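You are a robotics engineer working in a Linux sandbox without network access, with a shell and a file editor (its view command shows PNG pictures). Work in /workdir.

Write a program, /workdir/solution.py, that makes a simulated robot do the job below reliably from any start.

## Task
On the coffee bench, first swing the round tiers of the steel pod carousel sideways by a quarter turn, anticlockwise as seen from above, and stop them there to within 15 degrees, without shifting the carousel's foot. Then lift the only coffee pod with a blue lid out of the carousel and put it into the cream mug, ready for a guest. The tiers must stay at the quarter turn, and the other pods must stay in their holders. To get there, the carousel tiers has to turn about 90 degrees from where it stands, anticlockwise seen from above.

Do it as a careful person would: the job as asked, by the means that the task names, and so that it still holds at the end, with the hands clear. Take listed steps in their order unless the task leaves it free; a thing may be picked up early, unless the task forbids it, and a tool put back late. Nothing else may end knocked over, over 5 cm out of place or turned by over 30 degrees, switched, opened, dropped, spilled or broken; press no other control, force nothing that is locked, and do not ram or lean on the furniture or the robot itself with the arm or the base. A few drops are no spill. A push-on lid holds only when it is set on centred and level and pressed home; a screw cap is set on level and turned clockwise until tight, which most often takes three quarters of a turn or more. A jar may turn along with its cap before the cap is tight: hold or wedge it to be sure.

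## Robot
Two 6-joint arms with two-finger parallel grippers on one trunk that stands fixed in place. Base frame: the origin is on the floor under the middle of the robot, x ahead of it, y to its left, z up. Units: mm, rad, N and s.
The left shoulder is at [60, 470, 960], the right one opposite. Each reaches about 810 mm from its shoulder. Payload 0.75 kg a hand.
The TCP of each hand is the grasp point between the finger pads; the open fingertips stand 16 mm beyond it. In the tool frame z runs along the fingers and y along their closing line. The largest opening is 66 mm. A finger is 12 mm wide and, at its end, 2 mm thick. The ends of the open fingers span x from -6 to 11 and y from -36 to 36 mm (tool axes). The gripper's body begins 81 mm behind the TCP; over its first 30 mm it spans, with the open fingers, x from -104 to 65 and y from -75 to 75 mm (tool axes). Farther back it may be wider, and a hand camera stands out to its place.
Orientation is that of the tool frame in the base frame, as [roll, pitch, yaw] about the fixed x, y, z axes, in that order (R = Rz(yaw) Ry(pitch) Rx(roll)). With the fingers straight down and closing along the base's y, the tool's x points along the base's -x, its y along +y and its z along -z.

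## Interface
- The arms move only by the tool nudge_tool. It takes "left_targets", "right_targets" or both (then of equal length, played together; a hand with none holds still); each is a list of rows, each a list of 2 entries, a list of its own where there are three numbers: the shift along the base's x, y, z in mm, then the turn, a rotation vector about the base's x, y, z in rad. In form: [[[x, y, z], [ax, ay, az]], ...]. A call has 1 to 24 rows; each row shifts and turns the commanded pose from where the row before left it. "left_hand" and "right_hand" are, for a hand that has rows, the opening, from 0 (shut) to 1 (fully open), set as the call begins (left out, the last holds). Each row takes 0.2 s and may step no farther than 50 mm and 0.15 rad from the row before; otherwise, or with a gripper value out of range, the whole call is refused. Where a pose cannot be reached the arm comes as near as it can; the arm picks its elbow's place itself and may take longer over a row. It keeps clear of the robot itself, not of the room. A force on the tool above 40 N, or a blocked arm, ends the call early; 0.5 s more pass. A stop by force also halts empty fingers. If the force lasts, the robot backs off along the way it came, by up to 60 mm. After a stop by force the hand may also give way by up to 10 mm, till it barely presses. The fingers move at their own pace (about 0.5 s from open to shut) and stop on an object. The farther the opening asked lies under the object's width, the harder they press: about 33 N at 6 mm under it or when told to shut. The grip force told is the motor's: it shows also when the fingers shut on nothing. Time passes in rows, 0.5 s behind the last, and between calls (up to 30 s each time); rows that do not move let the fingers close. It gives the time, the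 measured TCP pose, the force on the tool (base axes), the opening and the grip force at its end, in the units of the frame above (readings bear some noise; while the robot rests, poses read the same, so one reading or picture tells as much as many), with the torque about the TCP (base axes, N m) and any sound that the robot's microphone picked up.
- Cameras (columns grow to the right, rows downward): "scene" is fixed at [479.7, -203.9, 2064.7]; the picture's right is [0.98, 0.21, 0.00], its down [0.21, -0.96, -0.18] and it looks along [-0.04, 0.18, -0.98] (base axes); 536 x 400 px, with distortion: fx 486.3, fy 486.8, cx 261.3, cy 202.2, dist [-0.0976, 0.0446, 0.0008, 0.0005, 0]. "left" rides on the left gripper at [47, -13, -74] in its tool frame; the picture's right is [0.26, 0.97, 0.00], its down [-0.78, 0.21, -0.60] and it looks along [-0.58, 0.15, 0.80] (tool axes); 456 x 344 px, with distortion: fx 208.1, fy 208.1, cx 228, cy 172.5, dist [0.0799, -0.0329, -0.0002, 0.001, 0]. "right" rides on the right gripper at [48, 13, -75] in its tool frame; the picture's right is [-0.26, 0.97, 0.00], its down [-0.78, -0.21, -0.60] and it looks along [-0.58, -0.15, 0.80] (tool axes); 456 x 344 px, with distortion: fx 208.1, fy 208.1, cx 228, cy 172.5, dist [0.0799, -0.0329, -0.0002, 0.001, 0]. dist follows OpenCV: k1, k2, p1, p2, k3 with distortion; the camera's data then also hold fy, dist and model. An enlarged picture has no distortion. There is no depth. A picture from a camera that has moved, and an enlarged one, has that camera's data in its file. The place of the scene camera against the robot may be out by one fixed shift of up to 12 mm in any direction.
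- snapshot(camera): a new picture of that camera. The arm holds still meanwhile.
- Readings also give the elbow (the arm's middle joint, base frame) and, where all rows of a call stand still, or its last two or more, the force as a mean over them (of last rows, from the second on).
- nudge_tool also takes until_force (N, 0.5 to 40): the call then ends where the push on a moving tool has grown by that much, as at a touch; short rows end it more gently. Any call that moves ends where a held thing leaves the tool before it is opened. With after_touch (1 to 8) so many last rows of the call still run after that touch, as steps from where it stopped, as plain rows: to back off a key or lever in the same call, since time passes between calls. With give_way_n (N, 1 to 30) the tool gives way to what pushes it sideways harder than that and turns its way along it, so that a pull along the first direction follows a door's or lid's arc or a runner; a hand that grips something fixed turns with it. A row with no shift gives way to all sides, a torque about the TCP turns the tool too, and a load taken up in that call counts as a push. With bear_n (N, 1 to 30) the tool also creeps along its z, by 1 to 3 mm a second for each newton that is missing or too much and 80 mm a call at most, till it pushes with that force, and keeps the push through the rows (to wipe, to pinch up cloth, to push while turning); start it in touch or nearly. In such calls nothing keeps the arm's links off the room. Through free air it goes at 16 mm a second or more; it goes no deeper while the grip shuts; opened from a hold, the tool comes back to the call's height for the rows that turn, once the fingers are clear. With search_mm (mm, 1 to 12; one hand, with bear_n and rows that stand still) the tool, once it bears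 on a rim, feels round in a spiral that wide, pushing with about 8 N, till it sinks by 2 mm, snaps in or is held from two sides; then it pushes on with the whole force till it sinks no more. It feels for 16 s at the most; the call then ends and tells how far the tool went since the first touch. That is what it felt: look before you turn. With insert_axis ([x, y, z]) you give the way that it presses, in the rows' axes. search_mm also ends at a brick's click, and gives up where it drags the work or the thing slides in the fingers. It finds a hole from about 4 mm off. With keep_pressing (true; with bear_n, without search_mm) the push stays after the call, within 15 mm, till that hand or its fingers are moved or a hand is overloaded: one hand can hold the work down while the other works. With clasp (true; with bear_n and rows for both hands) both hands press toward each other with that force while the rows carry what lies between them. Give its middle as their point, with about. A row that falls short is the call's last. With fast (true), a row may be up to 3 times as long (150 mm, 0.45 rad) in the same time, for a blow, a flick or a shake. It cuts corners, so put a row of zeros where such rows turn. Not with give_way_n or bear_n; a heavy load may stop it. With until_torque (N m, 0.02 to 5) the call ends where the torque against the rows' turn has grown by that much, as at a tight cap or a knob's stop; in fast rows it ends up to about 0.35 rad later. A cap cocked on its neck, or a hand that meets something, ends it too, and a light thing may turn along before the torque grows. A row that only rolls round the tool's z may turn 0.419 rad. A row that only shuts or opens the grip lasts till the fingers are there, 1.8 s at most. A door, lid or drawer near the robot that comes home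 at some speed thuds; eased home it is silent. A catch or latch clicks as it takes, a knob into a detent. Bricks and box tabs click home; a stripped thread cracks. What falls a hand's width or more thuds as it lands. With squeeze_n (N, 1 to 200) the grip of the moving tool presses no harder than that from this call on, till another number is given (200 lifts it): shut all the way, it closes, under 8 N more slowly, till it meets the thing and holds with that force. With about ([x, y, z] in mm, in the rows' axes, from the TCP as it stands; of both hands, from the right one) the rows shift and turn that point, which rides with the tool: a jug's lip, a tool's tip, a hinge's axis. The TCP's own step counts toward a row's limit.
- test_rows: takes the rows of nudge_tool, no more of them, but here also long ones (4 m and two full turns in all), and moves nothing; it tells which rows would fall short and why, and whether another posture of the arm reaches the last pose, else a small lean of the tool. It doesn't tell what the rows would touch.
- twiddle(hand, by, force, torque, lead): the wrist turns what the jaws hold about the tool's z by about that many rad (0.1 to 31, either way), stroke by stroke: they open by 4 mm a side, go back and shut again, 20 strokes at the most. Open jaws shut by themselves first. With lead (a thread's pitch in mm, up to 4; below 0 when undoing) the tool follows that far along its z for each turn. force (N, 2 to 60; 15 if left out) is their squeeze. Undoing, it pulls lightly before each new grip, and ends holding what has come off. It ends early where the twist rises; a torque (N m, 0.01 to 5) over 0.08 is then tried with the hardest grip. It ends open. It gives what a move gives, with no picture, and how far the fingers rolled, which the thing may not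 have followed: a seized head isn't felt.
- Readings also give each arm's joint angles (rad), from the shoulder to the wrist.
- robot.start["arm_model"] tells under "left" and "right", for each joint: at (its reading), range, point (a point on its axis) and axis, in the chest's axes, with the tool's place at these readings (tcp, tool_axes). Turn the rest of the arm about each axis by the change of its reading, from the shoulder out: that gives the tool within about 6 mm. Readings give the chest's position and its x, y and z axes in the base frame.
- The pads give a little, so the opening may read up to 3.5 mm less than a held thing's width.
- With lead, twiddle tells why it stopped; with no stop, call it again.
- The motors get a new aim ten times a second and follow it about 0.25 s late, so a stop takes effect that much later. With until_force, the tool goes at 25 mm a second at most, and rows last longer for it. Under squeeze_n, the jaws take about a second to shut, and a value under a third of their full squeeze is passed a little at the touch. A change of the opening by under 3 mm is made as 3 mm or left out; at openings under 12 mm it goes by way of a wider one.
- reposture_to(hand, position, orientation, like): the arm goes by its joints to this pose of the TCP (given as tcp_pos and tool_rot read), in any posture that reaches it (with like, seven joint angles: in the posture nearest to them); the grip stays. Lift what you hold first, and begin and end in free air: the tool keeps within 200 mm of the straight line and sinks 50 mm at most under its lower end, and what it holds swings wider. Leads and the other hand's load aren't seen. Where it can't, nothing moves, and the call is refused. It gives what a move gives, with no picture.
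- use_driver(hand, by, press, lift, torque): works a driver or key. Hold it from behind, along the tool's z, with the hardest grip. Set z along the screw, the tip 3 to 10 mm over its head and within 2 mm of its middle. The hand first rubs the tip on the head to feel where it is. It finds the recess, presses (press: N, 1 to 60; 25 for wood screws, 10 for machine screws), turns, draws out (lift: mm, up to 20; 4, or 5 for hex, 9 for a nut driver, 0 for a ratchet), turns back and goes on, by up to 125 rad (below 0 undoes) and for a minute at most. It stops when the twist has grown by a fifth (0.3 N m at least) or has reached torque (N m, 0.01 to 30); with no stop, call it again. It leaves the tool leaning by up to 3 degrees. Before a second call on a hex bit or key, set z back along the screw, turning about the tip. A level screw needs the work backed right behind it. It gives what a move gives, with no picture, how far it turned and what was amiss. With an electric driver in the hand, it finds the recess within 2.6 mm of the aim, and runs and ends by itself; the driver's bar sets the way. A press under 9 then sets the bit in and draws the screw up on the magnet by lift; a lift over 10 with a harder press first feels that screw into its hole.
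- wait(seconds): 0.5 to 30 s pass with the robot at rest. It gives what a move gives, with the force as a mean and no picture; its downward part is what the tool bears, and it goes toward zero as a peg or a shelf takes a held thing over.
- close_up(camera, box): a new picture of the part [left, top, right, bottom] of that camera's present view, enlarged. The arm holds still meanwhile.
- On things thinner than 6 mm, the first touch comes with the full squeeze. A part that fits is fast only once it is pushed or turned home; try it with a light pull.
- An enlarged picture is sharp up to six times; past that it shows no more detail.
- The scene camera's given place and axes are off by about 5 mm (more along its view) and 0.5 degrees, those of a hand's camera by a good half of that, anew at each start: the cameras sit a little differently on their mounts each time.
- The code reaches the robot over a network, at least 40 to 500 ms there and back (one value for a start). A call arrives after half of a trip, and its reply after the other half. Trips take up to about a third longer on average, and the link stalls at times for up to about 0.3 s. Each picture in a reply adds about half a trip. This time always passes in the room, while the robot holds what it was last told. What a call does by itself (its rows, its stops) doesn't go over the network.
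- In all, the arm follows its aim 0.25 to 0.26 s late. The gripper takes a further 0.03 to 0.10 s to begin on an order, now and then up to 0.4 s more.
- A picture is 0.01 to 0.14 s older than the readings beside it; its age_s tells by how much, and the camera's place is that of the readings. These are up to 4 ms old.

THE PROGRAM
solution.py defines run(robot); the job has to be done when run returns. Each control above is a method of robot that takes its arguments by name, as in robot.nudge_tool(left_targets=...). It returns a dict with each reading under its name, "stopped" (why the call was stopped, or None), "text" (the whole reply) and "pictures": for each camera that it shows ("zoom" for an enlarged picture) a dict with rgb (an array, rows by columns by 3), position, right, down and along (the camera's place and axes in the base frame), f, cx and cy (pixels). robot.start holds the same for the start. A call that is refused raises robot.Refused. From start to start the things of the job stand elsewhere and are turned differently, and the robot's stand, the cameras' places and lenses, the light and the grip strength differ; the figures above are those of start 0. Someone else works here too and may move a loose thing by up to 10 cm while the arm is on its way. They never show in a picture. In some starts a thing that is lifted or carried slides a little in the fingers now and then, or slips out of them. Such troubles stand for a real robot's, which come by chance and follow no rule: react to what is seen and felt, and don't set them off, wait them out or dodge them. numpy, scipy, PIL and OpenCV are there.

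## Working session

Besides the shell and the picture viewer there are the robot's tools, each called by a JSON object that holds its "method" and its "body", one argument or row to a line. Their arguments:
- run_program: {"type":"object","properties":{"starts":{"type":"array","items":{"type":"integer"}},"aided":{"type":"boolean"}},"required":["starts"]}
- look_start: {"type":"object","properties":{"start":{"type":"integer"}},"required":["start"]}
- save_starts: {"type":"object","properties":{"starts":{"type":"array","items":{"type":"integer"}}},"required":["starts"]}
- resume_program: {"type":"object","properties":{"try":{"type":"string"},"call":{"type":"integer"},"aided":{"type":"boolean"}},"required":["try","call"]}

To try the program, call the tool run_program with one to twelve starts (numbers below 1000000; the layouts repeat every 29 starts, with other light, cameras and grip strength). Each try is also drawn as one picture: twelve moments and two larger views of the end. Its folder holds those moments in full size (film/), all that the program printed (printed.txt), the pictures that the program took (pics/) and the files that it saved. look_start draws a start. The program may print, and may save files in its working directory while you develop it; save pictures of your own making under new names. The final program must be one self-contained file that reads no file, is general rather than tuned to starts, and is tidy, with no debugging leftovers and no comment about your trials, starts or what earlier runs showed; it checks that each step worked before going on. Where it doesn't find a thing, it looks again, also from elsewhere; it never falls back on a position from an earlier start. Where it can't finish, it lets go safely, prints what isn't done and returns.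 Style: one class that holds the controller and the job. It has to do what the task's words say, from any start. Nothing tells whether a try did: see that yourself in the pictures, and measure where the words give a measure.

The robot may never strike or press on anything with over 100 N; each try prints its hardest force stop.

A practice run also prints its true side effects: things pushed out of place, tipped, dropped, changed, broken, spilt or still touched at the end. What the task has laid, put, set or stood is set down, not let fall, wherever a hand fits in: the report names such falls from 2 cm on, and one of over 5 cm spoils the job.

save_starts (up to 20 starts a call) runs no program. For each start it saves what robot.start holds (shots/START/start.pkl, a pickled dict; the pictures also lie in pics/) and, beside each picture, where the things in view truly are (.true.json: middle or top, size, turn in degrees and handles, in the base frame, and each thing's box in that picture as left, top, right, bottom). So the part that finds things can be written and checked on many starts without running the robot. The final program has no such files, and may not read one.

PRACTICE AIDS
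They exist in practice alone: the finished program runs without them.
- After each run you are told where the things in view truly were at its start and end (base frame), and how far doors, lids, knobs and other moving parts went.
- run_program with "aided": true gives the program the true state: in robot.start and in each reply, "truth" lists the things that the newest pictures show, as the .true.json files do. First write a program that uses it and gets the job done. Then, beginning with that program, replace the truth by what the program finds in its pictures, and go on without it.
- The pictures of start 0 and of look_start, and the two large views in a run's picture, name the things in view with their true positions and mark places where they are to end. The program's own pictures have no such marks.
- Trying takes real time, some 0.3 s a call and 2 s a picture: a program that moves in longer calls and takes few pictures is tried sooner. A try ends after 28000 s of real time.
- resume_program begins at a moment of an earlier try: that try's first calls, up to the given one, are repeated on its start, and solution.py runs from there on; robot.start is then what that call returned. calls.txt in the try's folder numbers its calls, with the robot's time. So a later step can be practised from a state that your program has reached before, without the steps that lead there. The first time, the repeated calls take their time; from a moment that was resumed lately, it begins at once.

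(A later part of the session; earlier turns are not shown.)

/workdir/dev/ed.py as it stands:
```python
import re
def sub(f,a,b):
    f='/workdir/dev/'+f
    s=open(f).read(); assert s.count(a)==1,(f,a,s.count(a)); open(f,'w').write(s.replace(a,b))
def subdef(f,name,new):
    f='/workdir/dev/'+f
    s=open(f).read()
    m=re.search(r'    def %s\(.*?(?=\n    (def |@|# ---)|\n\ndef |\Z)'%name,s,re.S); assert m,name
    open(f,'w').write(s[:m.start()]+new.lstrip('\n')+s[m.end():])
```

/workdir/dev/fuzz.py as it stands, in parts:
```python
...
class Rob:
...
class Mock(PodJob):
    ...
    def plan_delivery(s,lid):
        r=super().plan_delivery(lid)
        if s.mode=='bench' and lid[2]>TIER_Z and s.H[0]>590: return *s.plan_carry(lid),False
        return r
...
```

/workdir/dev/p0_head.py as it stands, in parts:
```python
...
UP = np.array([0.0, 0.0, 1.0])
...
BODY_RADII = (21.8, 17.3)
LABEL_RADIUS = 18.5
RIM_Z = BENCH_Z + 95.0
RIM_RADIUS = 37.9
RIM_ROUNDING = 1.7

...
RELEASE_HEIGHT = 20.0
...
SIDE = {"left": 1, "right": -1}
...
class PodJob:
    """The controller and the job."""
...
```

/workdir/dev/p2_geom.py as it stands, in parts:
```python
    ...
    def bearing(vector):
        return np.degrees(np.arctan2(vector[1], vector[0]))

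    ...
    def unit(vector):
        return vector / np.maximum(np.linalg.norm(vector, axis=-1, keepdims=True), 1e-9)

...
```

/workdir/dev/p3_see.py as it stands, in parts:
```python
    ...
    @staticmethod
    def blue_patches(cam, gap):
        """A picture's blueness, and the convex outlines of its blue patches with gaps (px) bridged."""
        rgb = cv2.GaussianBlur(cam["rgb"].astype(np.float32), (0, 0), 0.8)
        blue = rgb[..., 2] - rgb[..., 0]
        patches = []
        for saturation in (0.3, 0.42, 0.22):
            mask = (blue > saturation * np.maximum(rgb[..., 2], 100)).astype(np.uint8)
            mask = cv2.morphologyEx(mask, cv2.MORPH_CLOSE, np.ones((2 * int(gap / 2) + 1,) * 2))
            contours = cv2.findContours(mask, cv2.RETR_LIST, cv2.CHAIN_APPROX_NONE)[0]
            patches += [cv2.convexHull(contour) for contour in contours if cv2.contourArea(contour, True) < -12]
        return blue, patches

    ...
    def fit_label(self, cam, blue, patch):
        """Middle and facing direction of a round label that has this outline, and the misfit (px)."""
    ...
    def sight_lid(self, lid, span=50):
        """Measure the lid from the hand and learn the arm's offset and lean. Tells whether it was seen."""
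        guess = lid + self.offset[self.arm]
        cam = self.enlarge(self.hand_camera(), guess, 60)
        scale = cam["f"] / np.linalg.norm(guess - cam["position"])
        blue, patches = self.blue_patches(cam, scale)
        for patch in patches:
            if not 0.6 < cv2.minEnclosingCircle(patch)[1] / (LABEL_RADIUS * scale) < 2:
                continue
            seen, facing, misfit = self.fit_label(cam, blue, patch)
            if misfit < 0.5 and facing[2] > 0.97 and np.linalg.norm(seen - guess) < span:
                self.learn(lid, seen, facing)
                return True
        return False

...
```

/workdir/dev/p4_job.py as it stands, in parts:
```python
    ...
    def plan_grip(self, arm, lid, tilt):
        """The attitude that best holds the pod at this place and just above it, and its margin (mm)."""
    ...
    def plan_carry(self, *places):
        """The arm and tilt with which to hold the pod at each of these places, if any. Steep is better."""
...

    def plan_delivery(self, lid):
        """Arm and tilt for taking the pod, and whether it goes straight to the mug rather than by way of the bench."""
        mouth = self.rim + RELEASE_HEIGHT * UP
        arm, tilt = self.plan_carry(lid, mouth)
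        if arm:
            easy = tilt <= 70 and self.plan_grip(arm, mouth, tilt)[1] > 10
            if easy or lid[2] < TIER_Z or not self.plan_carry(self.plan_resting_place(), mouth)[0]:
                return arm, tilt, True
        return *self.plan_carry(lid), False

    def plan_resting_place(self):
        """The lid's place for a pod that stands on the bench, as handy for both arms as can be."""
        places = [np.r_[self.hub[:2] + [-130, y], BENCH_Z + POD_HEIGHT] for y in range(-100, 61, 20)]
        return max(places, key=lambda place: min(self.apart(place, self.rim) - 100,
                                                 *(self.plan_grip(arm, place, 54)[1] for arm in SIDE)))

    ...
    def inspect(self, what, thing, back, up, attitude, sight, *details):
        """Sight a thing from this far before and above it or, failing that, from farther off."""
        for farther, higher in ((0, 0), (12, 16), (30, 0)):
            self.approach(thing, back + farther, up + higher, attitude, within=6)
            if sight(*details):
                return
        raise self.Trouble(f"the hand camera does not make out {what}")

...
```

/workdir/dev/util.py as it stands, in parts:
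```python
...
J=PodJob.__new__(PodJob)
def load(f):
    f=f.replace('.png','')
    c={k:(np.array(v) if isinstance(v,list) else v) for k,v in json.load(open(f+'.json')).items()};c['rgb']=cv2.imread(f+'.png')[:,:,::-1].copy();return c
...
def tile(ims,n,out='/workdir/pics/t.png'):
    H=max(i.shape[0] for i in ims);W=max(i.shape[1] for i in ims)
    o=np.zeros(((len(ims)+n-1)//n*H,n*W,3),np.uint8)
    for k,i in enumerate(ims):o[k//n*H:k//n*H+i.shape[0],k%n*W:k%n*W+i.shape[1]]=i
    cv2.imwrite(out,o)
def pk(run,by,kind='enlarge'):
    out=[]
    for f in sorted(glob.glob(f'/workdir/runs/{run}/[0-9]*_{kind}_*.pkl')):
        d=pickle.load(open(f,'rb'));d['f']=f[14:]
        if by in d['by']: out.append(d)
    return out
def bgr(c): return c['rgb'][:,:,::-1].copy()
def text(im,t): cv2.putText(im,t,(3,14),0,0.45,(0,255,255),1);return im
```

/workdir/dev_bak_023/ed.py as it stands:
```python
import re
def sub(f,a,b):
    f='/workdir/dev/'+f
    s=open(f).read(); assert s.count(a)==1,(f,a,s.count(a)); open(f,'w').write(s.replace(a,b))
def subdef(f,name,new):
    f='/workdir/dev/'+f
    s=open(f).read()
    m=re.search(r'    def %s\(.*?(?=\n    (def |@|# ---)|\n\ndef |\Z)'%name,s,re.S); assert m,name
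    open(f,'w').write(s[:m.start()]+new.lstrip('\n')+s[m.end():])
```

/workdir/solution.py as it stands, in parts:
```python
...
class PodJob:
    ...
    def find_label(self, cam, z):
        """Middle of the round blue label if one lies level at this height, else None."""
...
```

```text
truly, at the end (base frame, mm): carousel tiers middle [520.0, 15.0, 1019.0], turned to 87.9 degrees (shut 0.0, open 360.0); coffee pod middle [422.0, -140.0, 959.0], turned -13.0 degrees; mug middle [432.0, -137.0, 977.0], turned 21.0 degrees; small cup button middle [413.0, 260.0, 1158.0], slid to -0.0 (shut 0.0, open 3.0); brewer lid middle [469.0, 215.0, 1205.0], turned to -0.0 degrees (shut 0.0, open 80.0); coffee pod middle [494.0, 64.0, 977.0], turned 118.0 degrees; toaster cancel button middle [410.0, -565.0, 968.0], slid to -0.0 (shut 0.0, open 2.0); coffee pod middle [491.0, -32.0, 977.0], turned -122.0 degrees; brass weight middle [400.0, -390.0, 955.0], turned -90.0 degrees; toaster browning dial middle [407.0, -625.0, 968.0], turned to 100.0 degrees (shut 0.0, open 250.0); toaster lever middle [515.0, -595.0, 1053.0], slid to -0.0 (shut 0.0, open 76.0); syrup pump middle [554.0, -115.0, 1276.0], slid to -0.0 (shut 0.0, open 20.0); coffee pod middle [549.0, 62.0, 977.0], turned 58.0 degrees; pod carousel middle [520.0, 15.0, 1037.0], turned -90.0 degrees; coffee pod middle [546.0, -34.0, 977.0], turned -62.0 degrees; pod coffee brewer middle [540.0, 215.0, 1076.0], turned -90.0 degrees
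truly, parts that move: carousel tiers turns from 0 (shut) to 360 (open) degrees: 0 at the start, 0 to 88 on the way, 87.9 at the end; small cup button slides from 0 (shut) to 3 (open) mm: -0 at the start, -0 to -0 on the way, -0 at the end; toaster cancel button slides from 0 (shut) to 2 (open) mm: -0 at the start, -0 to -0 on the way, -0 at the end; toaster browning dial turns from 0 (shut) to 250 (open) degrees: 100 at the start, 100 to 100 on the way, 100 at the end; toaster lever slides from 0 (shut) to 76 (open) mm: -0 at the start, -0 to -0 on the way, -0 at the end; brewer lid turns from 0 (shut) to 80 (open) degrees: -0 at the start, -0 to -0 on the way, -0 at the end; syrup pump slides from 0 (shut) to 20 (open) mm: -0 at the start, -0 to -0 on the way, -0 at the end; large cup button slides from 0 (shut) to 3 (open) mm: -0 at the start, -0 to -0 on the way, -0 at the end

start 21: the program ran to its end; ended at 166 s after 110 calls; force stops 0; side effects: none; picture: runs/026_start21/film.png
truly, at the start (base frame, mm): carousel tiers middle [620.0, 115.0, 1019.0], turned to 0.0 degrees (shut 0.0, open 360.0); coffee pod middle [650.0, 161.0, 1109.0], turned -30.0 degrees; mug middle [524.0, -61.0, 977.0], turned 179.0 degrees; small cup button middle [513.0, 360.0, 1158.0], slid to -0.0 (shut 0.0, open 3.0); toaster cancel button middle [510.0, -465.0, 968.0], slid to -0.0 (shut 0.0, open 2.0); toaster browning dial middle [507.0, -525.0, 968.0], turned to 100.0 degrees (shut 0.0, open 250.0); brewer lid middle [569.0, 315.0, 1205.0], turned to -0.0 degrees (shut 0.0, open 80.0); sugar packet dish middle [550.0, 485.0, 960.0], turned -90.0 degrees; sugar packet middle [550.0, 485.0, 948.0], turned -82.0 degrees; toaster lever middle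 [615.0, -495.0, 1053.0], slid to -0.0 (shut 0.0, open 76.0); brass weight middle [500.0, -290.0, 955.0], turned -90.0 degrees; toaster middle [632.0, -495.0, 1025.0], turned -90.0 degrees; pod coffee brewer middle [640.0, 315.0, 1076.0], turned -90.0 degrees; dark roast pouch middle [730.0, 485.0, 1065.0], turned -80.0 degrees
truly, at the end (base frame, mm): carousel tiers middle [620.0, 115.0, 1019.0], turned to 89.4 degrees (shut 0.0, open 360.0); coffee pod middle [535.0, -56.0, 959.0], turned 19.0 degrees; mug middle [524.0, -61.0, 977.0], turned 179.0 degrees; brewer lid middle [569.0, 315.0, 1205.0], turned to -0.0 degrees (shut 0.0, open 80.0); toaster cancel button middle [510.0, -465.0, 968.0], slid to -0.0 (shut 0.0, open 2.0); toaster browning dial middle [507.0, -525.0, 968.0], turned to 100.0 degrees (shut 0.0, open 250.0); coffee pod middle [593.0, 163.0, 977.0], turned 119.0 degrees; coffee pod middle [592.0, 68.0, 977.0], turned -121.0 degrees; toaster lever middle [615.0, -495.0, 1053.0], slid to -0.0 (shut 0.0, open 76.0); syrup pump middle [654.0, -15.0, 1276.0], slid to -0.0 (shut 0.0, open 20.0); coffee pod middle [648.0, 162.0, 977.0], turned 59.0 degrees; pod carousel middle [620.0, 115.0, 1037.0], turned -90.0 degrees; brass weight middle [500.0, -290.0, 955.0], turned -90.0 degrees; coffee pod middle [647.0, 67.0, 977.0], turned -61.0 degrees; pod coffee brewer middle [640.0, 315.0, 1076.0], turned -90.0 degrees; toaster middle [632.0, -495.0, 1025.0], turned -90.0 degrees
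truly, parts that move: carousel tiers turns from 0 (shut) to 360 (open) degrees: 0 at the start, 0 to 89.4 on the way, 89.4 at the end; small cup button slides from 0 (shut) to 3 (open) mm: -0 at the start, -0 to -0 on the way, -0 at the end; toaster cancel button slides from 0 (shut) to 2 (open) mm: -0 at the start, -0 to -0 on the way, -0 at the end; toaster browning dial turns from 0 (shut) to 250 (open) degrees: 100 at the start, 100 to 100 on the way, 100 at the end; brewer lid turns from 0 (shut) to 80 (open) degrees: -0 at the start, -0 to -0 on the way, -0 at the end; toaster lever slides from 0 (shut) to 76 (open) mm: -0 at the start, -0 to -0 on the way, -0 at the end; syrup pump slides from 0 (shut) to 20 (open) mm: -0 at the start, -0 to -0 on the way, -0 at the end

start 22: the program ran to its end; ended at 163 s after 114 calls; force stops 0; side effects: none; picture: runs/026_start22/film.png
truly, at the start (base frame, mm): carousel tiers middle [570.0, 15.0, 1019.0], turned to 0.0 degrees (shut 0.0, open 360.0); coffee pod middle [600.0, 61.0, 1109.0], turned -30.0 degrees; mug middle [457.0, -129.0, 977.0], turned 28.0 degrees; toaster cancel button middle [460.0, -565.0, 968.0], slid to -0.0 (shut 0.0, open 2.0); brass weight middle [450.0, -390.0, 955.0], turned -90.0 degrees; toaster browning dial middle [457.0, -625.0, 968.0], turned to 100.0 degrees (shut 0.0, open 250.0); sugar packet dish middle [500.0, 385.0, 960.0], turned -90.0 degrees; sugar packet middle [500.0, 385.0, 948.0], turned -82.0 degrees; toaster lever middle [565.0, -595.0, 1053.0], slid to -0.0 (shut 0.0, open 76.0); brewer lid middle [519.0, 215.0, 1205.0], turned to -0.0 degrees (shut 0.0, open 80.0); toaster middle [582.0, -595.0, 1025.0], turned -90.0 degrees;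 painted glass bowl middle [620.0, -340.0, 993.0], turned -90.0 degrees; dark roast pouch middle [680.0, 385.0, 1065.0], turned -80.0 degrees; pod coffee brewer middle [590.0, 215.0, 1076.0], turned -90.0 degrees
truly, at the end (base frame, mm): carousel tiers middle [570.0, 15.0, 1019.0], turned to 87.8 degrees (shut 0.0, open 360.0); coffee pod middle [444.0, -132.0, 959.0], turned 5.0 degrees; mug middle [457.0, -129.0, 977.0], turned 28.0 degrees; brewer lid middle [519.0, 215.0, 1205.0], turned to -0.0 degrees (shut 0.0, open 80.0); coffee pod middle [544.0, 64.0, 977.0], turned 118.0 degrees; coffee pod middle [541.0, -32.0, 977.0], turned -122.0 degrees; toaster cancel button middle [460.0, -565.0, 968.0], slid to -0.0 (shut 0.0, open 2.0); syrup pump middle [604.0, -115.0, 1276.0], slid to -0.0 (shut 0.0, open 20.0); brass weight middle [450.0, -390.0, 955.0], turned -90.0 degrees; pod carousel middle [570.0, 15.0, 1037.0], turned -90.0 degrees; toaster browning dial middle [457.0, -625.0, 968.0], turned to 100.0 degrees (shut 0.0, open 250.0); coffee pod middle [599.0, 62.0, 977.0], turned 58.0 degrees; coffee pod middle [596.0, -34.0, 977.0], turned -62.0 degrees; syrup bottle middle [620.0, -115.0, 1077.0], turned -90.0 degrees; pod coffee brewer middle [590.0, 215.0, 1076.0], turned -90.0 degrees; coffee pod middle [625.0, 13.0, 977.0], turned -2.0 degrees
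truly, parts that move: carousel tiers turns from 0 (shut) to 360 (open) degrees: 0 at the start, -0.3 to 87.8 on the way, 87.8 at the end; toaster cancel button slides from 0 (shut) to 2 (open) mm: -0 at the start, -0 to -0 on the way, -0 at the end; toaster browning dial turns from 0 (shut) to 250 (open) degrees: 100 at the start, 100 to 100 on the way, 100 at the end; toaster lever slides from 0 (shut) to 76 (open) mm: -0 at the start, -0 to -0 on the way, -0 at the end; brewer lid turns from 0 (shut) to 80 (open) degrees: -0 at the start, -0 to -0 on the way, -0 at the end; syrup pump slides from 0 (shut) to 20 (open) mm: -0 at the start, -0 to -0 on the way, -0 at the end; large cup button slides from 0 (shut) to 3 (open) mm: -0 at the start, -0 to -0 on the way, -0 at the end; small cup button slides from 0 (shut) to 3 (open) mm: -0 at the start, -0 to -0 on the way, -0 at the end

start 23: the program ran to its end; ended at 140 s after 86 calls; force stops 0; side effects: none; picture: runs/026_start23/film.png
truly, at the start (base frame, mm): carousel tiers middle [520.0, 115.0, 1019.0], turned to 0.0 degrees (shut 0.0, open 360.0); coffee pod middle [550.0, 161.0, 1109.0], turned -30.0 degrees; mug middle [384.0, -65.0, 977.0], turned 135.0 degrees; large cup button middle [413.0, 270.0, 1158.0], slid to -0.0 (shut 0.0, open 3.0); toaster cancel button middle [410.0, -465.0, 968.0], slid to -0.0 (shut 0.0, open 2.0); toaster browning dial middle [407.0, -525.0, 968.0], turned to 100.0 degrees (shut 0.0, open 250.0); toaster lever middle [515.0, -495.0, 1053.0], slid to -0.0 (shut 0.0, open 76.0); brewer lid middle [469.0, 315.0, 1205.0], turned to -0.0 degrees (shut 0.0, open 80.0); toaster middle [532.0, -495.0, 1025.0], turned -90.0 degrees; brass weight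 middle [400.0, -290.0, 955.0], turned -90.0 degrees; coffee pod middle [472.0, 142.0, 977.0], turned 150.0 degrees; coffee pod middle [472.0, 87.0, 977.0], turned -150.0 degrees; syrup pump middle [554.0, -15.0, 1276.0], slid to -0.0 (shut 0.0, open 20.0); coffee pod middle [520.0, 60.0, 977.0], turned -90.0 degrees; pod coffee brewer middle [540.0, 315.0, 1076.0], turned -90.0 degrees; pod carousel middle [520.0, 115.0, 1037.0], turned -90.0 degrees
truly, at the end (base frame, mm): carousel tiers middle [520.0, 115.0, 1019.0], turned to 86.0 degrees (shut 0.0, open 360.0); coffee pod middle [397.0, -76.0, 959.0], turned -10.0 degrees; mug middle [384.0, -65.0, 977.0], turned 135.0 degrees; toaster cancel button middle [410.0, -465.0, 968.0], slid to -0.0 (shut 0.0, open 2.0); toaster browning dial middle [407.0, -525.0, 968.0], turned to 100.0 degrees (shut 0.0, open 250.0); toaster lever middle [515.0, -495.0, 1053.0], slid to -0.0 (shut 0.0, open 76.0); brewer lid middle [469.0, 315.0, 1205.0], turned to -0.0 degrees (shut 0.0, open 80.0); toaster middle [532.0, -495.0, 1025.0], turned -90.0 degrees; coffee pod middle [496.0, 164.0, 977.0], turned 116.0 degrees; coffee pod middle [489.0, 69.0, 977.0], turned -124.0 degrees; brass weight middle [400.0, -290.0, 955.0], turned -90.0 degrees; coffee pod middle [551.0, 161.0, 977.0], turned 56.0 degrees; pod carousel middle [520.0, 115.0, 1037.0], turned -90.0 degrees; pod coffee brewer middle [540.0, 315.0, 1076.0], turned -90.0 degrees; coffee pod middle [544.0, 66.0, 977.0], turned -64.0 degrees; syrup pump middle [554.0, -15.0, 1276.0], slid to -0.0 (shut 0.0, open 20.0)
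truly, parts that move: carousel tiers turns from 0 (shut) to 360 (open) degrees: 0 at the start, 0 to 86 on the way, 86 at the end; large cup button slides from 0 (shut) to 3 (open) mm: -0 at the start, -0 to -0 on the way, -0 at the end; toaster cancel button slides from 0 (shut) to 2 (open) mm: -0 at the start, -0 to -0 on the way, -0 at the end; toaster browning dial turns from 0 (shut) to 250 (open) degrees: 100 at the start, 100 to 100 on the way, 100 at the end; toaster lever slides from 0 (shut) to 76 (open) mm: -0 at the start, -0 to -0 on the way, -0 at the end; brewer lid turns from 0 (shut) to 80 (open) degrees: -0 at the start, -0 to -0 on the way, -0 at the end; syrup pump slides from 0 (shut) to 20 (open) mm: -0 at the start, -0 to -0 on the way, -0 at the end

start 24: the program ran to its end; ended at 111 s after 77 calls; force stops 0; side effects: none; picture: runs/026_start24/film.png
truly, at the start (base frame, mm): carousel tiers middle [570.0, 65.0, 1019.0], turned to 0.0 degrees (shut 0.0, open 360.0); coffee pod middle [600.0, 111.0, 1109.0], turned -30.0 degrees; mug middle [452.0, -71.0, 977.0], turned 4.0 degrees; toaster cancel button middle [460.0, -515.0, 968.0], slid to -0.0 (shut 0.0, open 2.0); toaster browning dial middle [457.0, -575.0, 968.0], turned to 100.0 degrees (shut 0.0, open 250.0); sugar packet dish middle [500.0, 435.0, 960.0], turned -90.0 degrees; brass weight middle [450.0, -340.0, 955.0], turned -90.0 degrees; sugar packet middle [500.0, 435.0, 948.0], turned -82.0 degrees; toaster lever middle [565.0, -545.0, 1053.0], slid to -0.0 (shut 0.0, open 76.0); large cup button middle [463.0, 220.0, 1158.0], slid to -0.0 (shut 0.0, open 3.0); brewer lid middle [519.0, 265.0, 1205.0], turned to -0.0 degrees (shut 0.0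, open 80.0); toaster middle [582.0, -545.0, 1025.0], turned -90.0 degrees; pod coffee brewer middle [590.0, 265.0, 1076.0], turned -90.0 degrees; dark roast pouch middle [680.0, 435.0, 1065.0], turned -80.0 degrees; painted glass bowl middle [620.0, -290.0, 993.0], turned -90.0 degrees; brewer water tank middle [681.0, 265.0, 1132.0], turned -90.0 degrees
truly, at the end (base frame, mm): carousel tiers middle [570.0, 65.0, 1019.0], turned to 89.8 degrees (shut 0.0, open 360.0); coffee pod middle [439.0, -68.0, 959.0], turned 0.0 degrees; mug middle [452.0, -71.0, 977.0], turned 4.0 degrees; large cup button middle [463.0, 220.0, 1158.0], slid to -0.0 (shut 0.0, open 3.0); toaster cancel button middle [460.0, -515.0, 968.0], slid to -0.0 (shut 0.0, open 2.0); brewer lid middle [519.0, 265.0, 1205.0], turned to -0.0 degrees (shut 0.0, open 80.0); toaster browning dial middle [457.0, -575.0, 968.0], turned to 100.0 degrees (shut 0.0, open 250.0); brass weight middle [450.0, -340.0, 955.0], turned -90.0 degrees; coffee pod middle [543.0, 113.0, 977.0], turned 120.0 degrees; toaster lever middle [565.0, -545.0, 1053.0], slid to -0.0 (shut 0.0, open 76.0); coffee pod middle [542.0, 17.0, 977.0], turned -120.0 degrees; toaster middle [582.0, -545.0, 1025.0], turned -90.0 degrees; syrup pump middle [604.0, -65.0, 1276.0], slid to -0.0 (shut 0.0, open 20.0); coffee pod middle [598.0, 113.0, 977.0], turned 60.0 degrees; pod carousel middle [570.0, 65.0, 1037.0], turned -90.0 degrees; coffee pod middle [597.0, 17.0, 977.0], turned -60.0 degrees
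truly, parts that move: carousel tiers turns from 0 (shut) to 360 (open) degrees: 0 at the start, 0 to 89.9 on the way, 89.8 at the end; toaster cancel button slides from 0 (shut) to 2 (open) mm: -0 at the start, -0 to -0 on the way, -0 at the end; toaster browning dial turns from 0 (shut) to 250 (open) degrees: 100 at the start, 100 to 100 on the way, 100 at the end; toaster lever slides from 0 (shut) to 76 (open) mm: -0 at the start, -0 to -0 on the way, -0 at the end; large cup button slides from 0 (shut) to 3 (open) mm: -0 at the start, -0 to -0 on the way, -0 at the end; brewer lid turns from 0 (shut) to 80 (open) degrees: -0 at the start, -0 to -0 on the way, -0 at the end; syrup pump slides from 0 (shut) to 20 (open) mm: -0 at the start, -0 to -0 on the way, -0 at the end

start 25: the program ran to its end; ended at 339 s after 271 calls; force stops 0; side effects: none; picture: runs/026_start25/film.png
truly, at the start (base frame, mm): carousel tiers middle [620.0, 65.0, 1019.0], turned to 0.0 degrees (shut 0.0, open 360.0); coffee pod middle [650.0, 111.0, 1109.0], turned -30.0 degrees; mug middle [487.0, -151.0, 977.0], turned -124.0 degrees; toaster cancel button middle [510.0, -515.0, 968.0], slid to -0.0 (shut 0.0, open 2.0); toaster browning dial middle [507.0, -575.0, 968.0], turned to 100.0 degrees (shut 0.0, open 250.0); brass weight middle [500.0, -340.0, 955.0], turned -90.0 degrees; sugar packet dish middle [550.0, 435.0, 960.0], turned -90.0 degrees; sugar packet middle [550.0, 435.0, 948.0], turned -82.0 degrees; toaster lever middle [615.0, -545.0, 1053.0], slid to -0.0 (shut 0.0, open 76.0); brewer lid middle [569.0, 265.0, 1205.0], turned to -0.0 degrees (shut 0.0, open 80.0); toaster middle [632.0, -545.0, 1025.0], turned -90.0 degrees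; pod coffee brewer middle [640.0, 265.0, 1076.0], turned -90.0 degrees; painted glass bowl middle [670.0, -290.0, 993.0], turned -90.0 degrees; dark roast pouch middle [730.0, 435.0, 1065.0], turned -80.0 degrees
truly, at the end (base frame, mm): carousel tiers middle [620.0, 65.0, 1019.0], turned to 91.3 degrees (shut 0.0, open 360.0); coffee pod middle [520.0, 2.0, 952.0], turned 75.0 degrees; mug middle [487.0, -151.0, 977.0], turned -124.0 degrees; brewer lid middle [569.0, 265.0, 1205.0], turned to -0.0 degrees (shut 0.0, open 80.0); syrup pump middle [654.0, -65.0, 1276.0], slid to -0.0 (shut 0.0, open 20.0); coffee pod middle [591.0, 112.0, 977.0], turned 121.0 degrees; coffee pod middle [594.0, 17.0, 977.0], turned -119.0 degrees; toaster cancel button middle [510.0, -515.0, 968.0], slid to -0.0 (shut 0.0, open 2.0); toaster browning dial middle [507.0, -575.0, 968.0], turned to 100.0 degrees (shut 0.0, open 250.0); coffee pod middle [646.0, 113.0, 977.0], turned 61.0 degrees; pod carousel middle [620.0, 65.0, 1037.0], turned -90.0 degrees; coffee pod middle [649.0, 18.0, 977.0], turned -59.0 degrees; pod coffee brewer middle [640.0, 265.0, 1076.0], turned -90.0 degrees; syrup bottle middle [670.0, -65.0, 1077.0], turned -90.0 degrees; brass weight middle [500.0, -340.0, 955.0], turned -90.0 degrees; coffee pod middle [675.0, 66.0, 977.0], turned 1.0 degrees
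truly, parts that move: carousel tiers turns from 0 (shut) to 360 (open) degrees: 0 at the start, 0 to 91.3 on the way, 91.3 at the end; toaster cancel button slides from 0 (shut) to 2 (open) mm: -0 at the start, -0 to -0 on the way, -0 at the end; toaster browning dial turns from 0 (shut) to 250 (open) degrees: 100 at the start, 100 to 100 on the way, 100 at the end; toaster lever slides from 0 (shut) to 76 (open) mm: -0 at the start, -0 to -0 on the way, -0 at the end; brewer lid turns from 0 (shut) to 80 (open) degrees: -0 at the start, -0 to -0 on the way, -0 at the end; syrup pump slides from 0 (shut) to 20 (open) mm: -0 at the start, -0 to -0 on the way, -0 at the end; large cup button slides from 0 (shut) to 3 (open) mm: -0 at the start, -0 to -0 on the way, -0 at the end; small cup button slides from 0 (shut) to 3 (open) mm: -0 at the start, -0 to -0 on the way, -0 at the end
Backing off: the hand camera does not make out the pod
Backing off: the hand camera does not make out the pod
Backing off: the hand camera does not make out the pod
Backing off: the hand camera does not make out the pod
Backing off: the hand camera does not make out the pod
Backing off: the hand camera does not make out the pod
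Not done: the blue pod into the mug (no hand gets the pod there)

start 26: the program ran to its end; ended at 134 s after 98 calls; force stops 0; side effects: none; picture: runs/026_start26/film.png
truly, at the start (base frame, mm): carousel tiers middle [570.0, 115.0, 1019.0], turned to 0.0 degrees (shut 0.0, open 360.0); coffee pod middle [600.0, 161.0, 1109.0], turned -30.0 degrees; mug middle [450.0, -57.0, 977.0], turned 91.0 degrees; large cup button middle [463.0, 270.0, 1158.0], slid to -0.0 (shut 0.0, open 3.0); small cup button middle [463.0, 360.0, 1158.0], slid to -0.0 (shut 0.0, open 3.0); toaster cancel button middle [460.0, -465.0, 968.0], slid to -0.0 (shut 0.0, open 2.0); toaster browning dial middle [457.0, -525.0, 968.0], turned to 100.0 degrees (shut 0.0, open 250.0); brewer lid middle [519.0, 315.0, 1205.0], turned to -0.0 degrees (shut 0.0, open 80.0); toaster lever middle [565.0, -495.0, 1053.0], slid to -0.0 (shut 0.0, open 76.0); brass weight middle [450.0, -290.0, 955.0], turned -90.0 degrees; toaster middle [582.0, -495.0, 1025.0], turned -90.0 degrees; coffee pod middle [522.0, 142.0, 977.0], turned 150.0 degrees; coffee pod middle [522.0, 87.0, 977.0], turned -150.0 degrees; pod coffee brewer middle [590.0, 315.0, 1076.0], turned -90.0 degrees; syrup pump middle [604.0, -15.0, 1276.0], slid to -0.0 (shut 0.0, open 20.0); coffee pod middle [570.0, 60.0, 977.0], turned -90.0 degrees
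truly, at the end (base frame, mm): carousel tiers middle [570.0, 115.0, 1019.0], turned to 89.6 degrees (shut 0.0, open 360.0); coffee pod middle [450.0, -78.0, 959.0], turned 9.0 degrees; mug middle [450.0, -57.0, 977.0], turned 91.0 degrees; toaster cancel button middle [460.0, -465.0, 968.0], slid to -0.0 (shut 0.0, open 2.0); toaster browning dial middle [457.0, -525.0, 968.0], turned to 100.0 degrees (shut 0.0, open 250.0); brewer lid middle [519.0, 315.0, 1205.0], turned to -0.0 degrees (shut 0.0, open 80.0); toaster lever middle [565.0, -495.0, 1053.0], slid to -0.0 (shut 0.0, open 76.0); coffee pod middle [543.0, 163.0, 977.0], turned 120.0 degrees; coffee pod middle [542.0, 68.0, 977.0], turned -120.0 degrees; brass weight middle [450.0, -290.0, 955.0], turned -90.0 degrees; toaster middle [582.0, -495.0, 1025.0], turned -90.0 degrees; syrup pump middle [604.0, -15.0, 1276.0], slid to -0.0 (shut 0.0, open 20.0); pod carousel middle [570.0, 115.0, 1037.0], turned -90.0 degrees; coffee pod middle [598.0, 162.0, 977.0], turned 60.0 degrees; coffee pod middle [597.0, 67.0, 977.0], turned -60.0 degrees; syrup bottle middle [620.0, -15.0, 1077.0], turned -90.0 degrees
truly, parts that move: carousel tiers turns from 0 (shut) to 360 (open) degrees: 0 at the start, 0 to 89.9 on the way, 89.6 at the end; large cup button slides from 0 (shut) to 3 (open) mm: -0 at the start, -0 to -0 on the way, -0 at the end; small cup button slides from 0 (shut) to 3 (open) mm: -0 at the start, -0 to -0 on the way, -0 at the end; toaster cancel button slides from 0 (shut) to 2 (open) mm: -0 at the start, -0 to -0 on the way, -0 at the end; toaster browning dial turns from 0 (shut) to 250 (open) degrees: 100 at the start, 100 to 100 on the way, 100 at the end; brewer lid turns from 0 (shut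) to 80 (open) degrees: -0 at the start, -0 to -0 on the way, -0 at the end; toaster lever slides from 0 (shut) to 76 (open) mm: -0 at the start, -0 to -0 on the way, -0 at the end; syrup pump slides from 0 (shut) to 20 (open) mm: -0 at the start, -0 to -0 on the way, -0 at the end

start 27: the program ran to its end; ended at 142 s after 106 calls; force stops 0; side effects: none; picture: runs/026_start27/film.png
truly, at the start (base frame, mm): carousel tiers middle [520.0, 15.0, 1019.0], turned to 0.0 degrees (shut 0.0, open 360.0); coffee pod middle [550.0, 61.0, 1109.0], turned -30.0 degrees; mug middle [423.0, -137.0, 977.0], turned 167.0 degrees; toaster cancel button middle [410.0, -565.0, 968.0], slid to -0.0 (shut 0.0, open 2.0); brass weight middle [400.0, -390.0, 955.0], turned -90.0 degrees; sugar packet dish middle [450.0, 385.0, 960.0], turned -90.0 degrees; toaster lever middle [515.0, -595.0, 1053.0], slid to -0.0 (shut 0.0, open 76.0); sugar packet middle [450.0, 385.0, 948.0], turned -82.0 degrees; toaster middle [532.0, -595.0, 1025.0], turned -90.0 degrees; brewer lid middle [469.0, 215.0, 1205.0], turned to -0.0 degrees (shut 0.0, open 80.0); large cup button middle [413.0, 170.0, 1158.0], slid to -0.0 (shut 0.0, open 3.0); painted glass bowl middle [570.0, -340.0, 993.0], turned -90.0 degrees; dark roast pouch middle [630.0, 385.0, 1065.0], turned -80.0 degrees; pod coffee brewer middle [540.0, 215.0, 1076.0], turned -90.0 degrees; brewer water tank middle [631.0, 215.0, 1132.0], turned -90.0 degrees
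truly, at the end (base frame, mm): carousel tiers middle [520.0, 15.0, 1019.0], turned to 86.3 degrees (shut 0.0, open 360.0); coffee pod middle [437.0, -149.0, 959.0], turned 10.0 degrees; mug middle [423.0, -137.0, 977.0], turned 167.0 degrees; large cup button middle [413.0, 170.0, 1158.0], slid to -0.0 (shut 0.0, open 3.0); brewer lid middle [469.0, 215.0, 1205.0], turned to -0.0 degrees (shut 0.0, open 80.0); toaster cancel button middle [410.0, -565.0, 968.0], slid to -0.0 (shut 0.0, open 2.0); coffee pod middle [496.0, 64.0, 977.0], turned 116.0 degrees; brass weight middle [400.0, -390.0, 955.0], turned -90.0 degrees; coffee pod middle [489.0, -31.0, 977.0], turned -124.0 degrees; toaster browning dial middle [407.0, -625.0, 968.0], turned to 100.0 degrees (shut 0.0, open 250.0); coffee pod middle [551.0, 61.0, 977.0], turned 56.0 degrees; pod carousel middle [520.0, 15.0, 1037.0], turned -90.0 degrees; syrup pump middle [554.0, -115.0, 1276.0], slid to -0.0 (shut 0.0, open 20.0); pod coffee brewer middle [540.0, 215.0, 1076.0], turned -90.0 degrees; coffee pod middle [544.0, -34.0, 977.0], turned -64.0 degrees; toaster middle [532.0, -595.0, 1025.0], turned -90.0 degrees
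truly, parts that move: carousel tiers turns from 0 (shut) to 360 (open) degrees: 0 at the start, -0.2 to 86.8 on the way, 86.3 at the end; toaster cancel button slides from 0 (shut) to 2 (open) mm: -0 at the start, -0 to -0 on the way, -0 at the end; toaster lever slides from 0 (shut) to 76 (open) mm: -0 at the start, -0 to -0 on the way, -0 at the end; brewer lid turns from 0 (shut) to 80 (open) degrees: -0 at the start, -0 to -0 on the way, -0 at the end; large cup button slides from 0 (shut) to 3 (open) mm: -0 at the start, -0 to -0 on the way, -0 at the end; syrup pump slides from 0 (shut) to 20 (open) mm: -0 at the start, -0 to -0 on the way, -0 at the end; small cup button slides from 0 (shut) to 3 (open) mm: -0 at the start, -0 to -0 on the way, -0 at the end; toaster browning dial turns from 0 (shut) to 250 (open) degrees: 100 at the start, 100 to 100 on the way, 100 at the end

start 28: the program ran to its end; ended at 133 s after 101 calls; force stops 0; side effects: none; picture: runs/026_start28/film.png
truly, at the start (base frame, mm): carousel tiers middle [620.0, 115.0, 1019.0], turned to 0.0 degrees (shut 0.0, open 360.0); coffee pod middle [650.0, 161.0, 1109.0], turned -30.0 degrees; mug middle [519.0, -56.0, 977.0], turned 165.0 degrees; large cup button middle [513.0, 270.0, 1158.0], slid to -0.0 (shut 0.0, open 3.0); small cup button middle [513.0, 360.0, 1158.0], slid to -0.0 (shut 0.0, open 3.0); toaster cancel button middle [510.0, -465.0, 968.0], slid to -0.0 (shut 0.0, open 2.0); toaster browning dial middle [507.0, -525.0, 968.0], turned to 100.0 degrees (shut 0.0, open 250.0); brewer lid middle [569.0, 315.0, 1205.0], turned to -0.0 degrees (shut 0.0, open 80.0); toaster lever middle [615.0, -495.0, 1053.0], slid to -0.0 (shut 0.0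, open 76.0); brass weight middle [500.0, -290.0, 955.0], turned -90.0 degrees; toaster middle [632.0, -495.0, 1025.0], turned -90.0 degrees; coffee pod middle [572.0, 142.0, 977.0], turned 150.0 degrees; coffee pod middle [572.0, 87.0, 977.0], turned -150.0 degrees; pod coffee brewer middle [640.0, 315.0, 1076.0], turned -90.0 degrees; syrup pump middle [654.0, -15.0, 1276.0], slid to -0.0 (shut 0.0, open 20.0); coffee pod middle [620.0, 60.0, 977.0], turned -90.0 degrees
truly, at the end (base frame, mm): carousel tiers middle [620.0, 115.0, 1019.0], turned to 91.7 degrees (shut 0.0, open 360.0); coffee pod middle [527.0, -59.0, 959.0], turned 21.0 degrees; mug middle [519.0, -57.0, 977.0], turned 165.0 degrees; small cup button middle [513.0, 360.0, 1158.0], slid to -0.0 (shut 0.0, open 3.0); brewer lid middle [569.0, 315.0, 1205.0], turned to -0.0 degrees (shut 0.0, open 80.0); toaster cancel button middle [510.0, -465.0, 968.0], slid to -0.0 (shut 0.0, open 2.0); toaster browning dial middle [507.0, -525.0, 968.0], turned to 100.0 degrees (shut 0.0, open 250.0); coffee pod middle [591.0, 162.0, 977.0], turned 122.0 degrees; coffee pod middle [594.0, 67.0, 977.0], turned -118.0 degrees; syrup pump middle [654.0, -15.0, 1276.0], slid to -0.0 (shut 0.0, open 20.0); toaster lever middle [615.0, -495.0, 1053.0], slid to -0.0 (shut 0.0, open 76.0); coffee pod middle [646.0, 163.0, 977.0], turned 62.0 degrees; pod carousel middle [620.0, 115.0, 1037.0], turned -90.0 degrees; brass weight middle [500.0, -290.0, 955.0], turned -90.0 degrees; coffee pod middle [649.0, 68.0, 977.0], turned -58.0 degrees; syrup bottle middle [670.0, -15.0, 1077.0], turned -90.0 degrees
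truly, parts that move: carousel tiers turns from 0 (shut) to 360 (open) degrees: 0 at the start, 0 to 91.7 on the way, 91.7 at the end; large cup button slides from 0 (shut) to 3 (open) mm: -0 at the start, -0 to -0 on the way, -0 at the end; small cup button slides from 0 (shut) to 3 (open) mm: -0 at the start, -0 to -0 on the way, -0 at the end; toaster cancel button slides from 0 (shut) to 2 (open) mm: -0 at the start, -0 to -0 on the way, -0 at the end; toaster browning dial turns from 0 (shut) to 250 (open) degrees: 100 at the start, 100 to 100 on the way, 100 at the end; brewer lid turns from 0 (shut) to 80 (open) degrees: -0 at the start, -0 to -0 on the way, -0 at the end; toaster lever slides from 0 (shut) to 76 (open) mm: -0 at the start, -0 to -0 on the way, -0 at the end; syrup pump slides from 0 (shut) to 20 (open) mm: -0 at the start, -0 to -0 on the way, -0 at the end
```

```bash
cd /workdir && cp solution.py dev/solution_026.py && python3 - <<'E'
import sys; sys.path.insert(0,'dev')
from util import *
fs=sorted(glob.glob('runs/026_start25/pics/*.png'))
last=None; hand=[]
for f in fs:
    c=load(f); n=f.split('/')[-1]
    if 'scene' in n:
        l=J.find_label(c,974.); l=None if l is None else np.round(l[:2]).tolist()
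        if l!=last and int(n[:3])>60: print(n,l,end=' | ')
        last=l
    elif 'zoom' in n and c['position'][2]<1300: hand.append(f)
print([h[-12:-9] for h in hand])
tile([text(bgr(load(f)),f[-12:]) for f in hand[-3:]],3)
E
```

```text
072_scene.png [570.0, 112.0] | 084_scene.png [570.0, 113.0] | 106_scene.png [490.0, 65.0] | 135_scene.png [521.0, 0.0] | 247_scene.png [522.0, 0.0] | 257_scene.png [521.0, 0.0] | ['011', '012', '080', '083', '096', '116', '117', '120', '124', '127', '129', '131', '144', '147', '153', '155', '158', '162', '164', '176', '180', '185', '187', '190', '193', '196', '207', '210', '215', '217', '220', '222', '224', '235', '238', '244', '246', '249', '251', '253', '264', '267', '273', '275', '278', '280', '282']
```

View /workdir/pics/t.png

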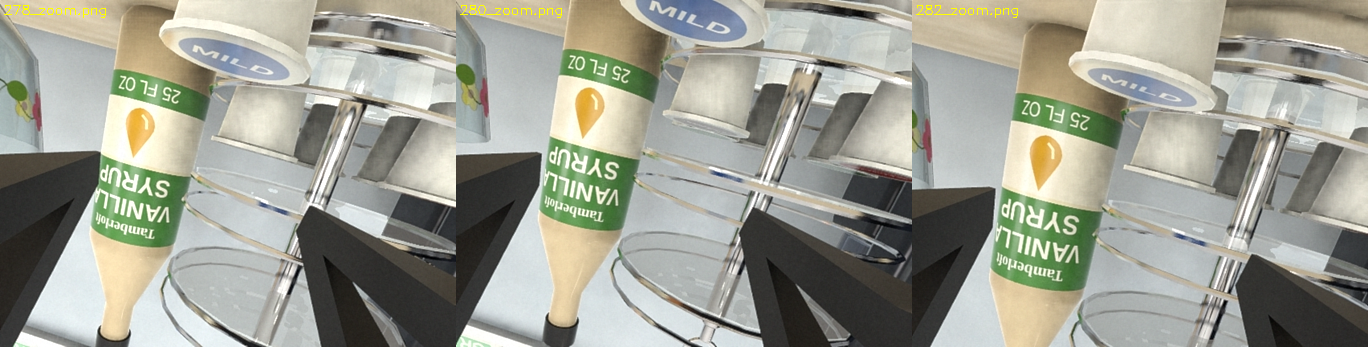

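```bash
cd /workdir && python3 - <<'E'
import sys; sys.path.insert(0,'dev')
from util import *
ims=[]
for n in (124,127,153,155,158,162,164,185,187,190,273,275,278,280,282):
    c=load(f'runs/026_start25/pics/{n:03d}_zoom.png'); guess=np.array([521,0,974.]); d=np.linalg.norm(guess-c['position']); scale=c['f']/d
    blue,P=J.blue_patches(c,scale); o=[]
    for p in P:
        r=cv2.minEnclosingCircle(p)[1]/(LABEL_RADIUS*scale)
        if .5<r<2:
            s,f,m=J.fit_label(c,blue,p); o.append(f'{np.round(s)} fz{f[2]:.3f} m{m:.2f}')
    print(n,np.round(c['position']),*o[:3])
    if n in (124,127,153,155,273,275): ims.append(text(cv2.resize(bgr(c),None,fx=.6,fy=.6,interpolation=cv2.INTER_AREA),str(n)))
tile(ims,3)
from fuzz import Rob
m=PodJob(Rob()); m.hub=np.array([621,63,1087.]); m.rim=np.array([499,-137,1025.]); p=np.array([521,0,974.])
print(m.plan_delivery(p),m.plan_carry(p),[[ (round(J.bearing(m.plan_grip(a,p,t)[0].apply(UP))),round(m.plan_grip(a,p,t)[1])) for t in range(50,83,8)] for a in SIDE])
E
```

```text
124 [ 316.   -2. 1022.] [492.  70. 977.] fz1.000 m0.55 [493.  70. 977.] fz1.000 m0.29
127 [ 372.   22. 1004.]
153 [ 336.   32. 1024.] [549.  -6. 966.] fz0.998 m1.10
155 [ 325.   35. 1036.] [596. -15. 950.] fz0.989 m1.90 [520.  -2. 975.] fz1.000 m0.32
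158 [397.  16. 999.]
162 [ 388.   19. 1016.] [587.  -6. 953.] fz0.972 m1.47 [532.   1. 972.] fz0.994 m2.05
164 [ 372.   24. 1002.]
185 [ 338.   34. 1023.] [558.  -9. 964.] fz0.997 m1.23
187 [ 326.   34. 1035.] [591. -14. 952.] fz0.991 m2.05 [521.  -2. 974.] fz1.000 m0.32
190 [398.  16. 998.]
273 [ 338.   33. 1024.] [551.  -7. 966.] fz0.998 m1.10
275 [ 327.   34. 1038.] [573. -11. 957.] fz0.995 m1.82 [520.  -2. 974.] fz1.000 m0.32
278 [398.  16. 999.]
280 [ 391.   16. 1013.] [600. -10. 949.] fz0.975 m2.06 [524.  -0. 973.] fz1.000 m1.54
282 [ 369.   22. 1001.]
('left', 74, True) ('left', 50) [[(-24, 4), (-24, 7), (-24, 10), (-15, 1), (-3, -11)], [(3, -23), (-3, -14), (-6, -8), (-9, -4), (-3, -11)]]
```

View /workdir/pics/t.png

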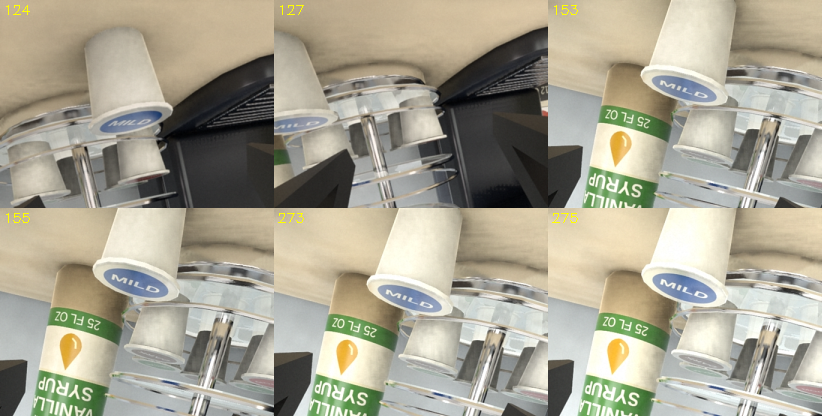

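```bash
cd /workdir && python3 - <<'E'
import sys; sys.path.insert(0,'dev')
from ed import *
sub('p3_see.py','def blue_patches(cam, gap):','def blue_patches(cam, gap, saturations=BLUES):')
sub('p3_see.py','for saturation in (0.3, 0.42, 0.22):','for saturation in saturations:')
sub('p3_see.py','blue, patches = self.blue_patches(cam, scale)','blue, patches = self.blue_patches(cam, scale, BLUES + BLUES_WITH_SHEEN)')
sub('p0_head.py','''LABEL_RADIUS = 18.5
''','''LABEL_RADIUS = 18.5
BLUES = (0.3, 0.42, 0.22)
BLUES_WITH_SHEEN = (0.16, 0.11)
''')
sub('p4_job.py','((0, 0), (12, 16), (30, 0)):','((0, 0), (12, 16), (30, 0), (30, 22)):')
subdef('p4_job.py','plan_delivery','''
    def plan_delivery(self, lid):
        """Arm and tilt for taking the pod, and whether it goes straight to the mug rather than by way of the bench."""
        mouth = self.rim + RELEASE_HEIGHT * UP
        arm, tilt = self.plan_carry(lid, mouth)
        if arm and tilt <= 70 and self.plan_grip(arm, mouth, tilt)[1] > 10:
            return arm, tilt, True
        rest = self.plan_resting_place()
        if arm and (np.linalg.norm(lid - rest) < 30 or not self.plan_carry(rest, mouth)[0]):
            return arm, tilt, True
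        return *self.plan_carry(lid), False
''')
E
python3 - <<'E'
import sys; sys.path.insert(0,'/workdir/dev')
from util import *
def sight(c,guess,sats):
    scale=c['f']/np.linalg.norm(guess-c['position'])
    for s in sats:
        blue,P=J.blue_patches(c,scale,(s,))
        for p in P:
            if .6<cv2.minEnclosingCircle(p)[1]/(LABEL_RADIUS*scale)<2:
                x,f,m=J.fit_label(c,blue,p)
                if m<.5 and f[2]>.97 and np.linalg.norm(x-guess)<50: return s,x,np.degrees(f[:2]),round(m,2)
for n in (153,158,162,164,190,193,196,273,278,280,282):
    print(n,sight(load(f'/workdir/runs/026_start25/pics/{n:03d}_zoom.png'),np.array([521,0,974.]),BLUES+BLUES_WITH_SHEEN))
D=[];none=0
for d in pk('02[2-5]*','sight_lid'):
    if 'calibrate_mount' in d['by']: continue
    a=sight(d['cam'],d['args'][0],BLUES); b=sight(d['cam'],d['args'][0],BLUES_WITH_SHEEN)
    if a and b: D.append([np.linalg.norm(a[1]-b[1]),np.linalg.norm(a[2]-b[2])])
    elif b: print('rescued',d['f'])
    else: none+=1
D=np.array(D); print(len(D),none,np.percentile(D,[50,95,100],axis=0).T)
E
```

```text
153 (0.16, array([520.4 ,  -2.87, 974.16]), array([-0.86, -0.98]), np.float64(0.36))
158 None
162 None
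164 None
190 None
193 None
196 None
273 (0.16, array([520.66,  -2.88, 974.13]), array([-0.92, -1.08]), np.float64(0.36))
278 None
280 None
282 None
98 13 [[0.4  1.98 7.94]
 [0.09 0.27 0.93]]
```

```bash
cd /workdir && python3 - <<'E'
import sys; sys.path.insert(0,'/workdir/dev')
from util import *
ims=[]
for n in (158,278,282):
    c=load(f'/workdir/runs/026_start25/pics/{n:03d}_zoom.png'); guess=np.array([521,0,974.]); scale=c['f']/np.linalg.norm(guess-c['position'])
    for s in BLUES+BLUES_WITH_SHEEN:
        blue,P=J.blue_patches(c,scale,(s,))
        for p in P:
            (u,v),r=cv2.minEnclosingCircle(p)
            if v<110 and 150<u<320 and r>30:
                x,f,m=J.fit_label(c,blue,p); print(n,s,round(r/(LABEL_RADIUS*scale),2),np.round(x),np.degrees(f[:2]),round(m,2))
    print('  cos',J.unit(guess-c['position'])@c['along'])
E
```

```text
158 0.11 1.04 [532.  -2. 971.] [-2.51 -1.68] 0.79
  cos 0.8524068483060062
278 0.11 1.05 [533.  -2. 971.] [-2.6  -1.66] 0.7
  cos 0.851241246692751
282 0.11 0.93 [549.  -4. 968.] [-3.1  -1.33] 0.94
  cos 0.8663672743894454
```

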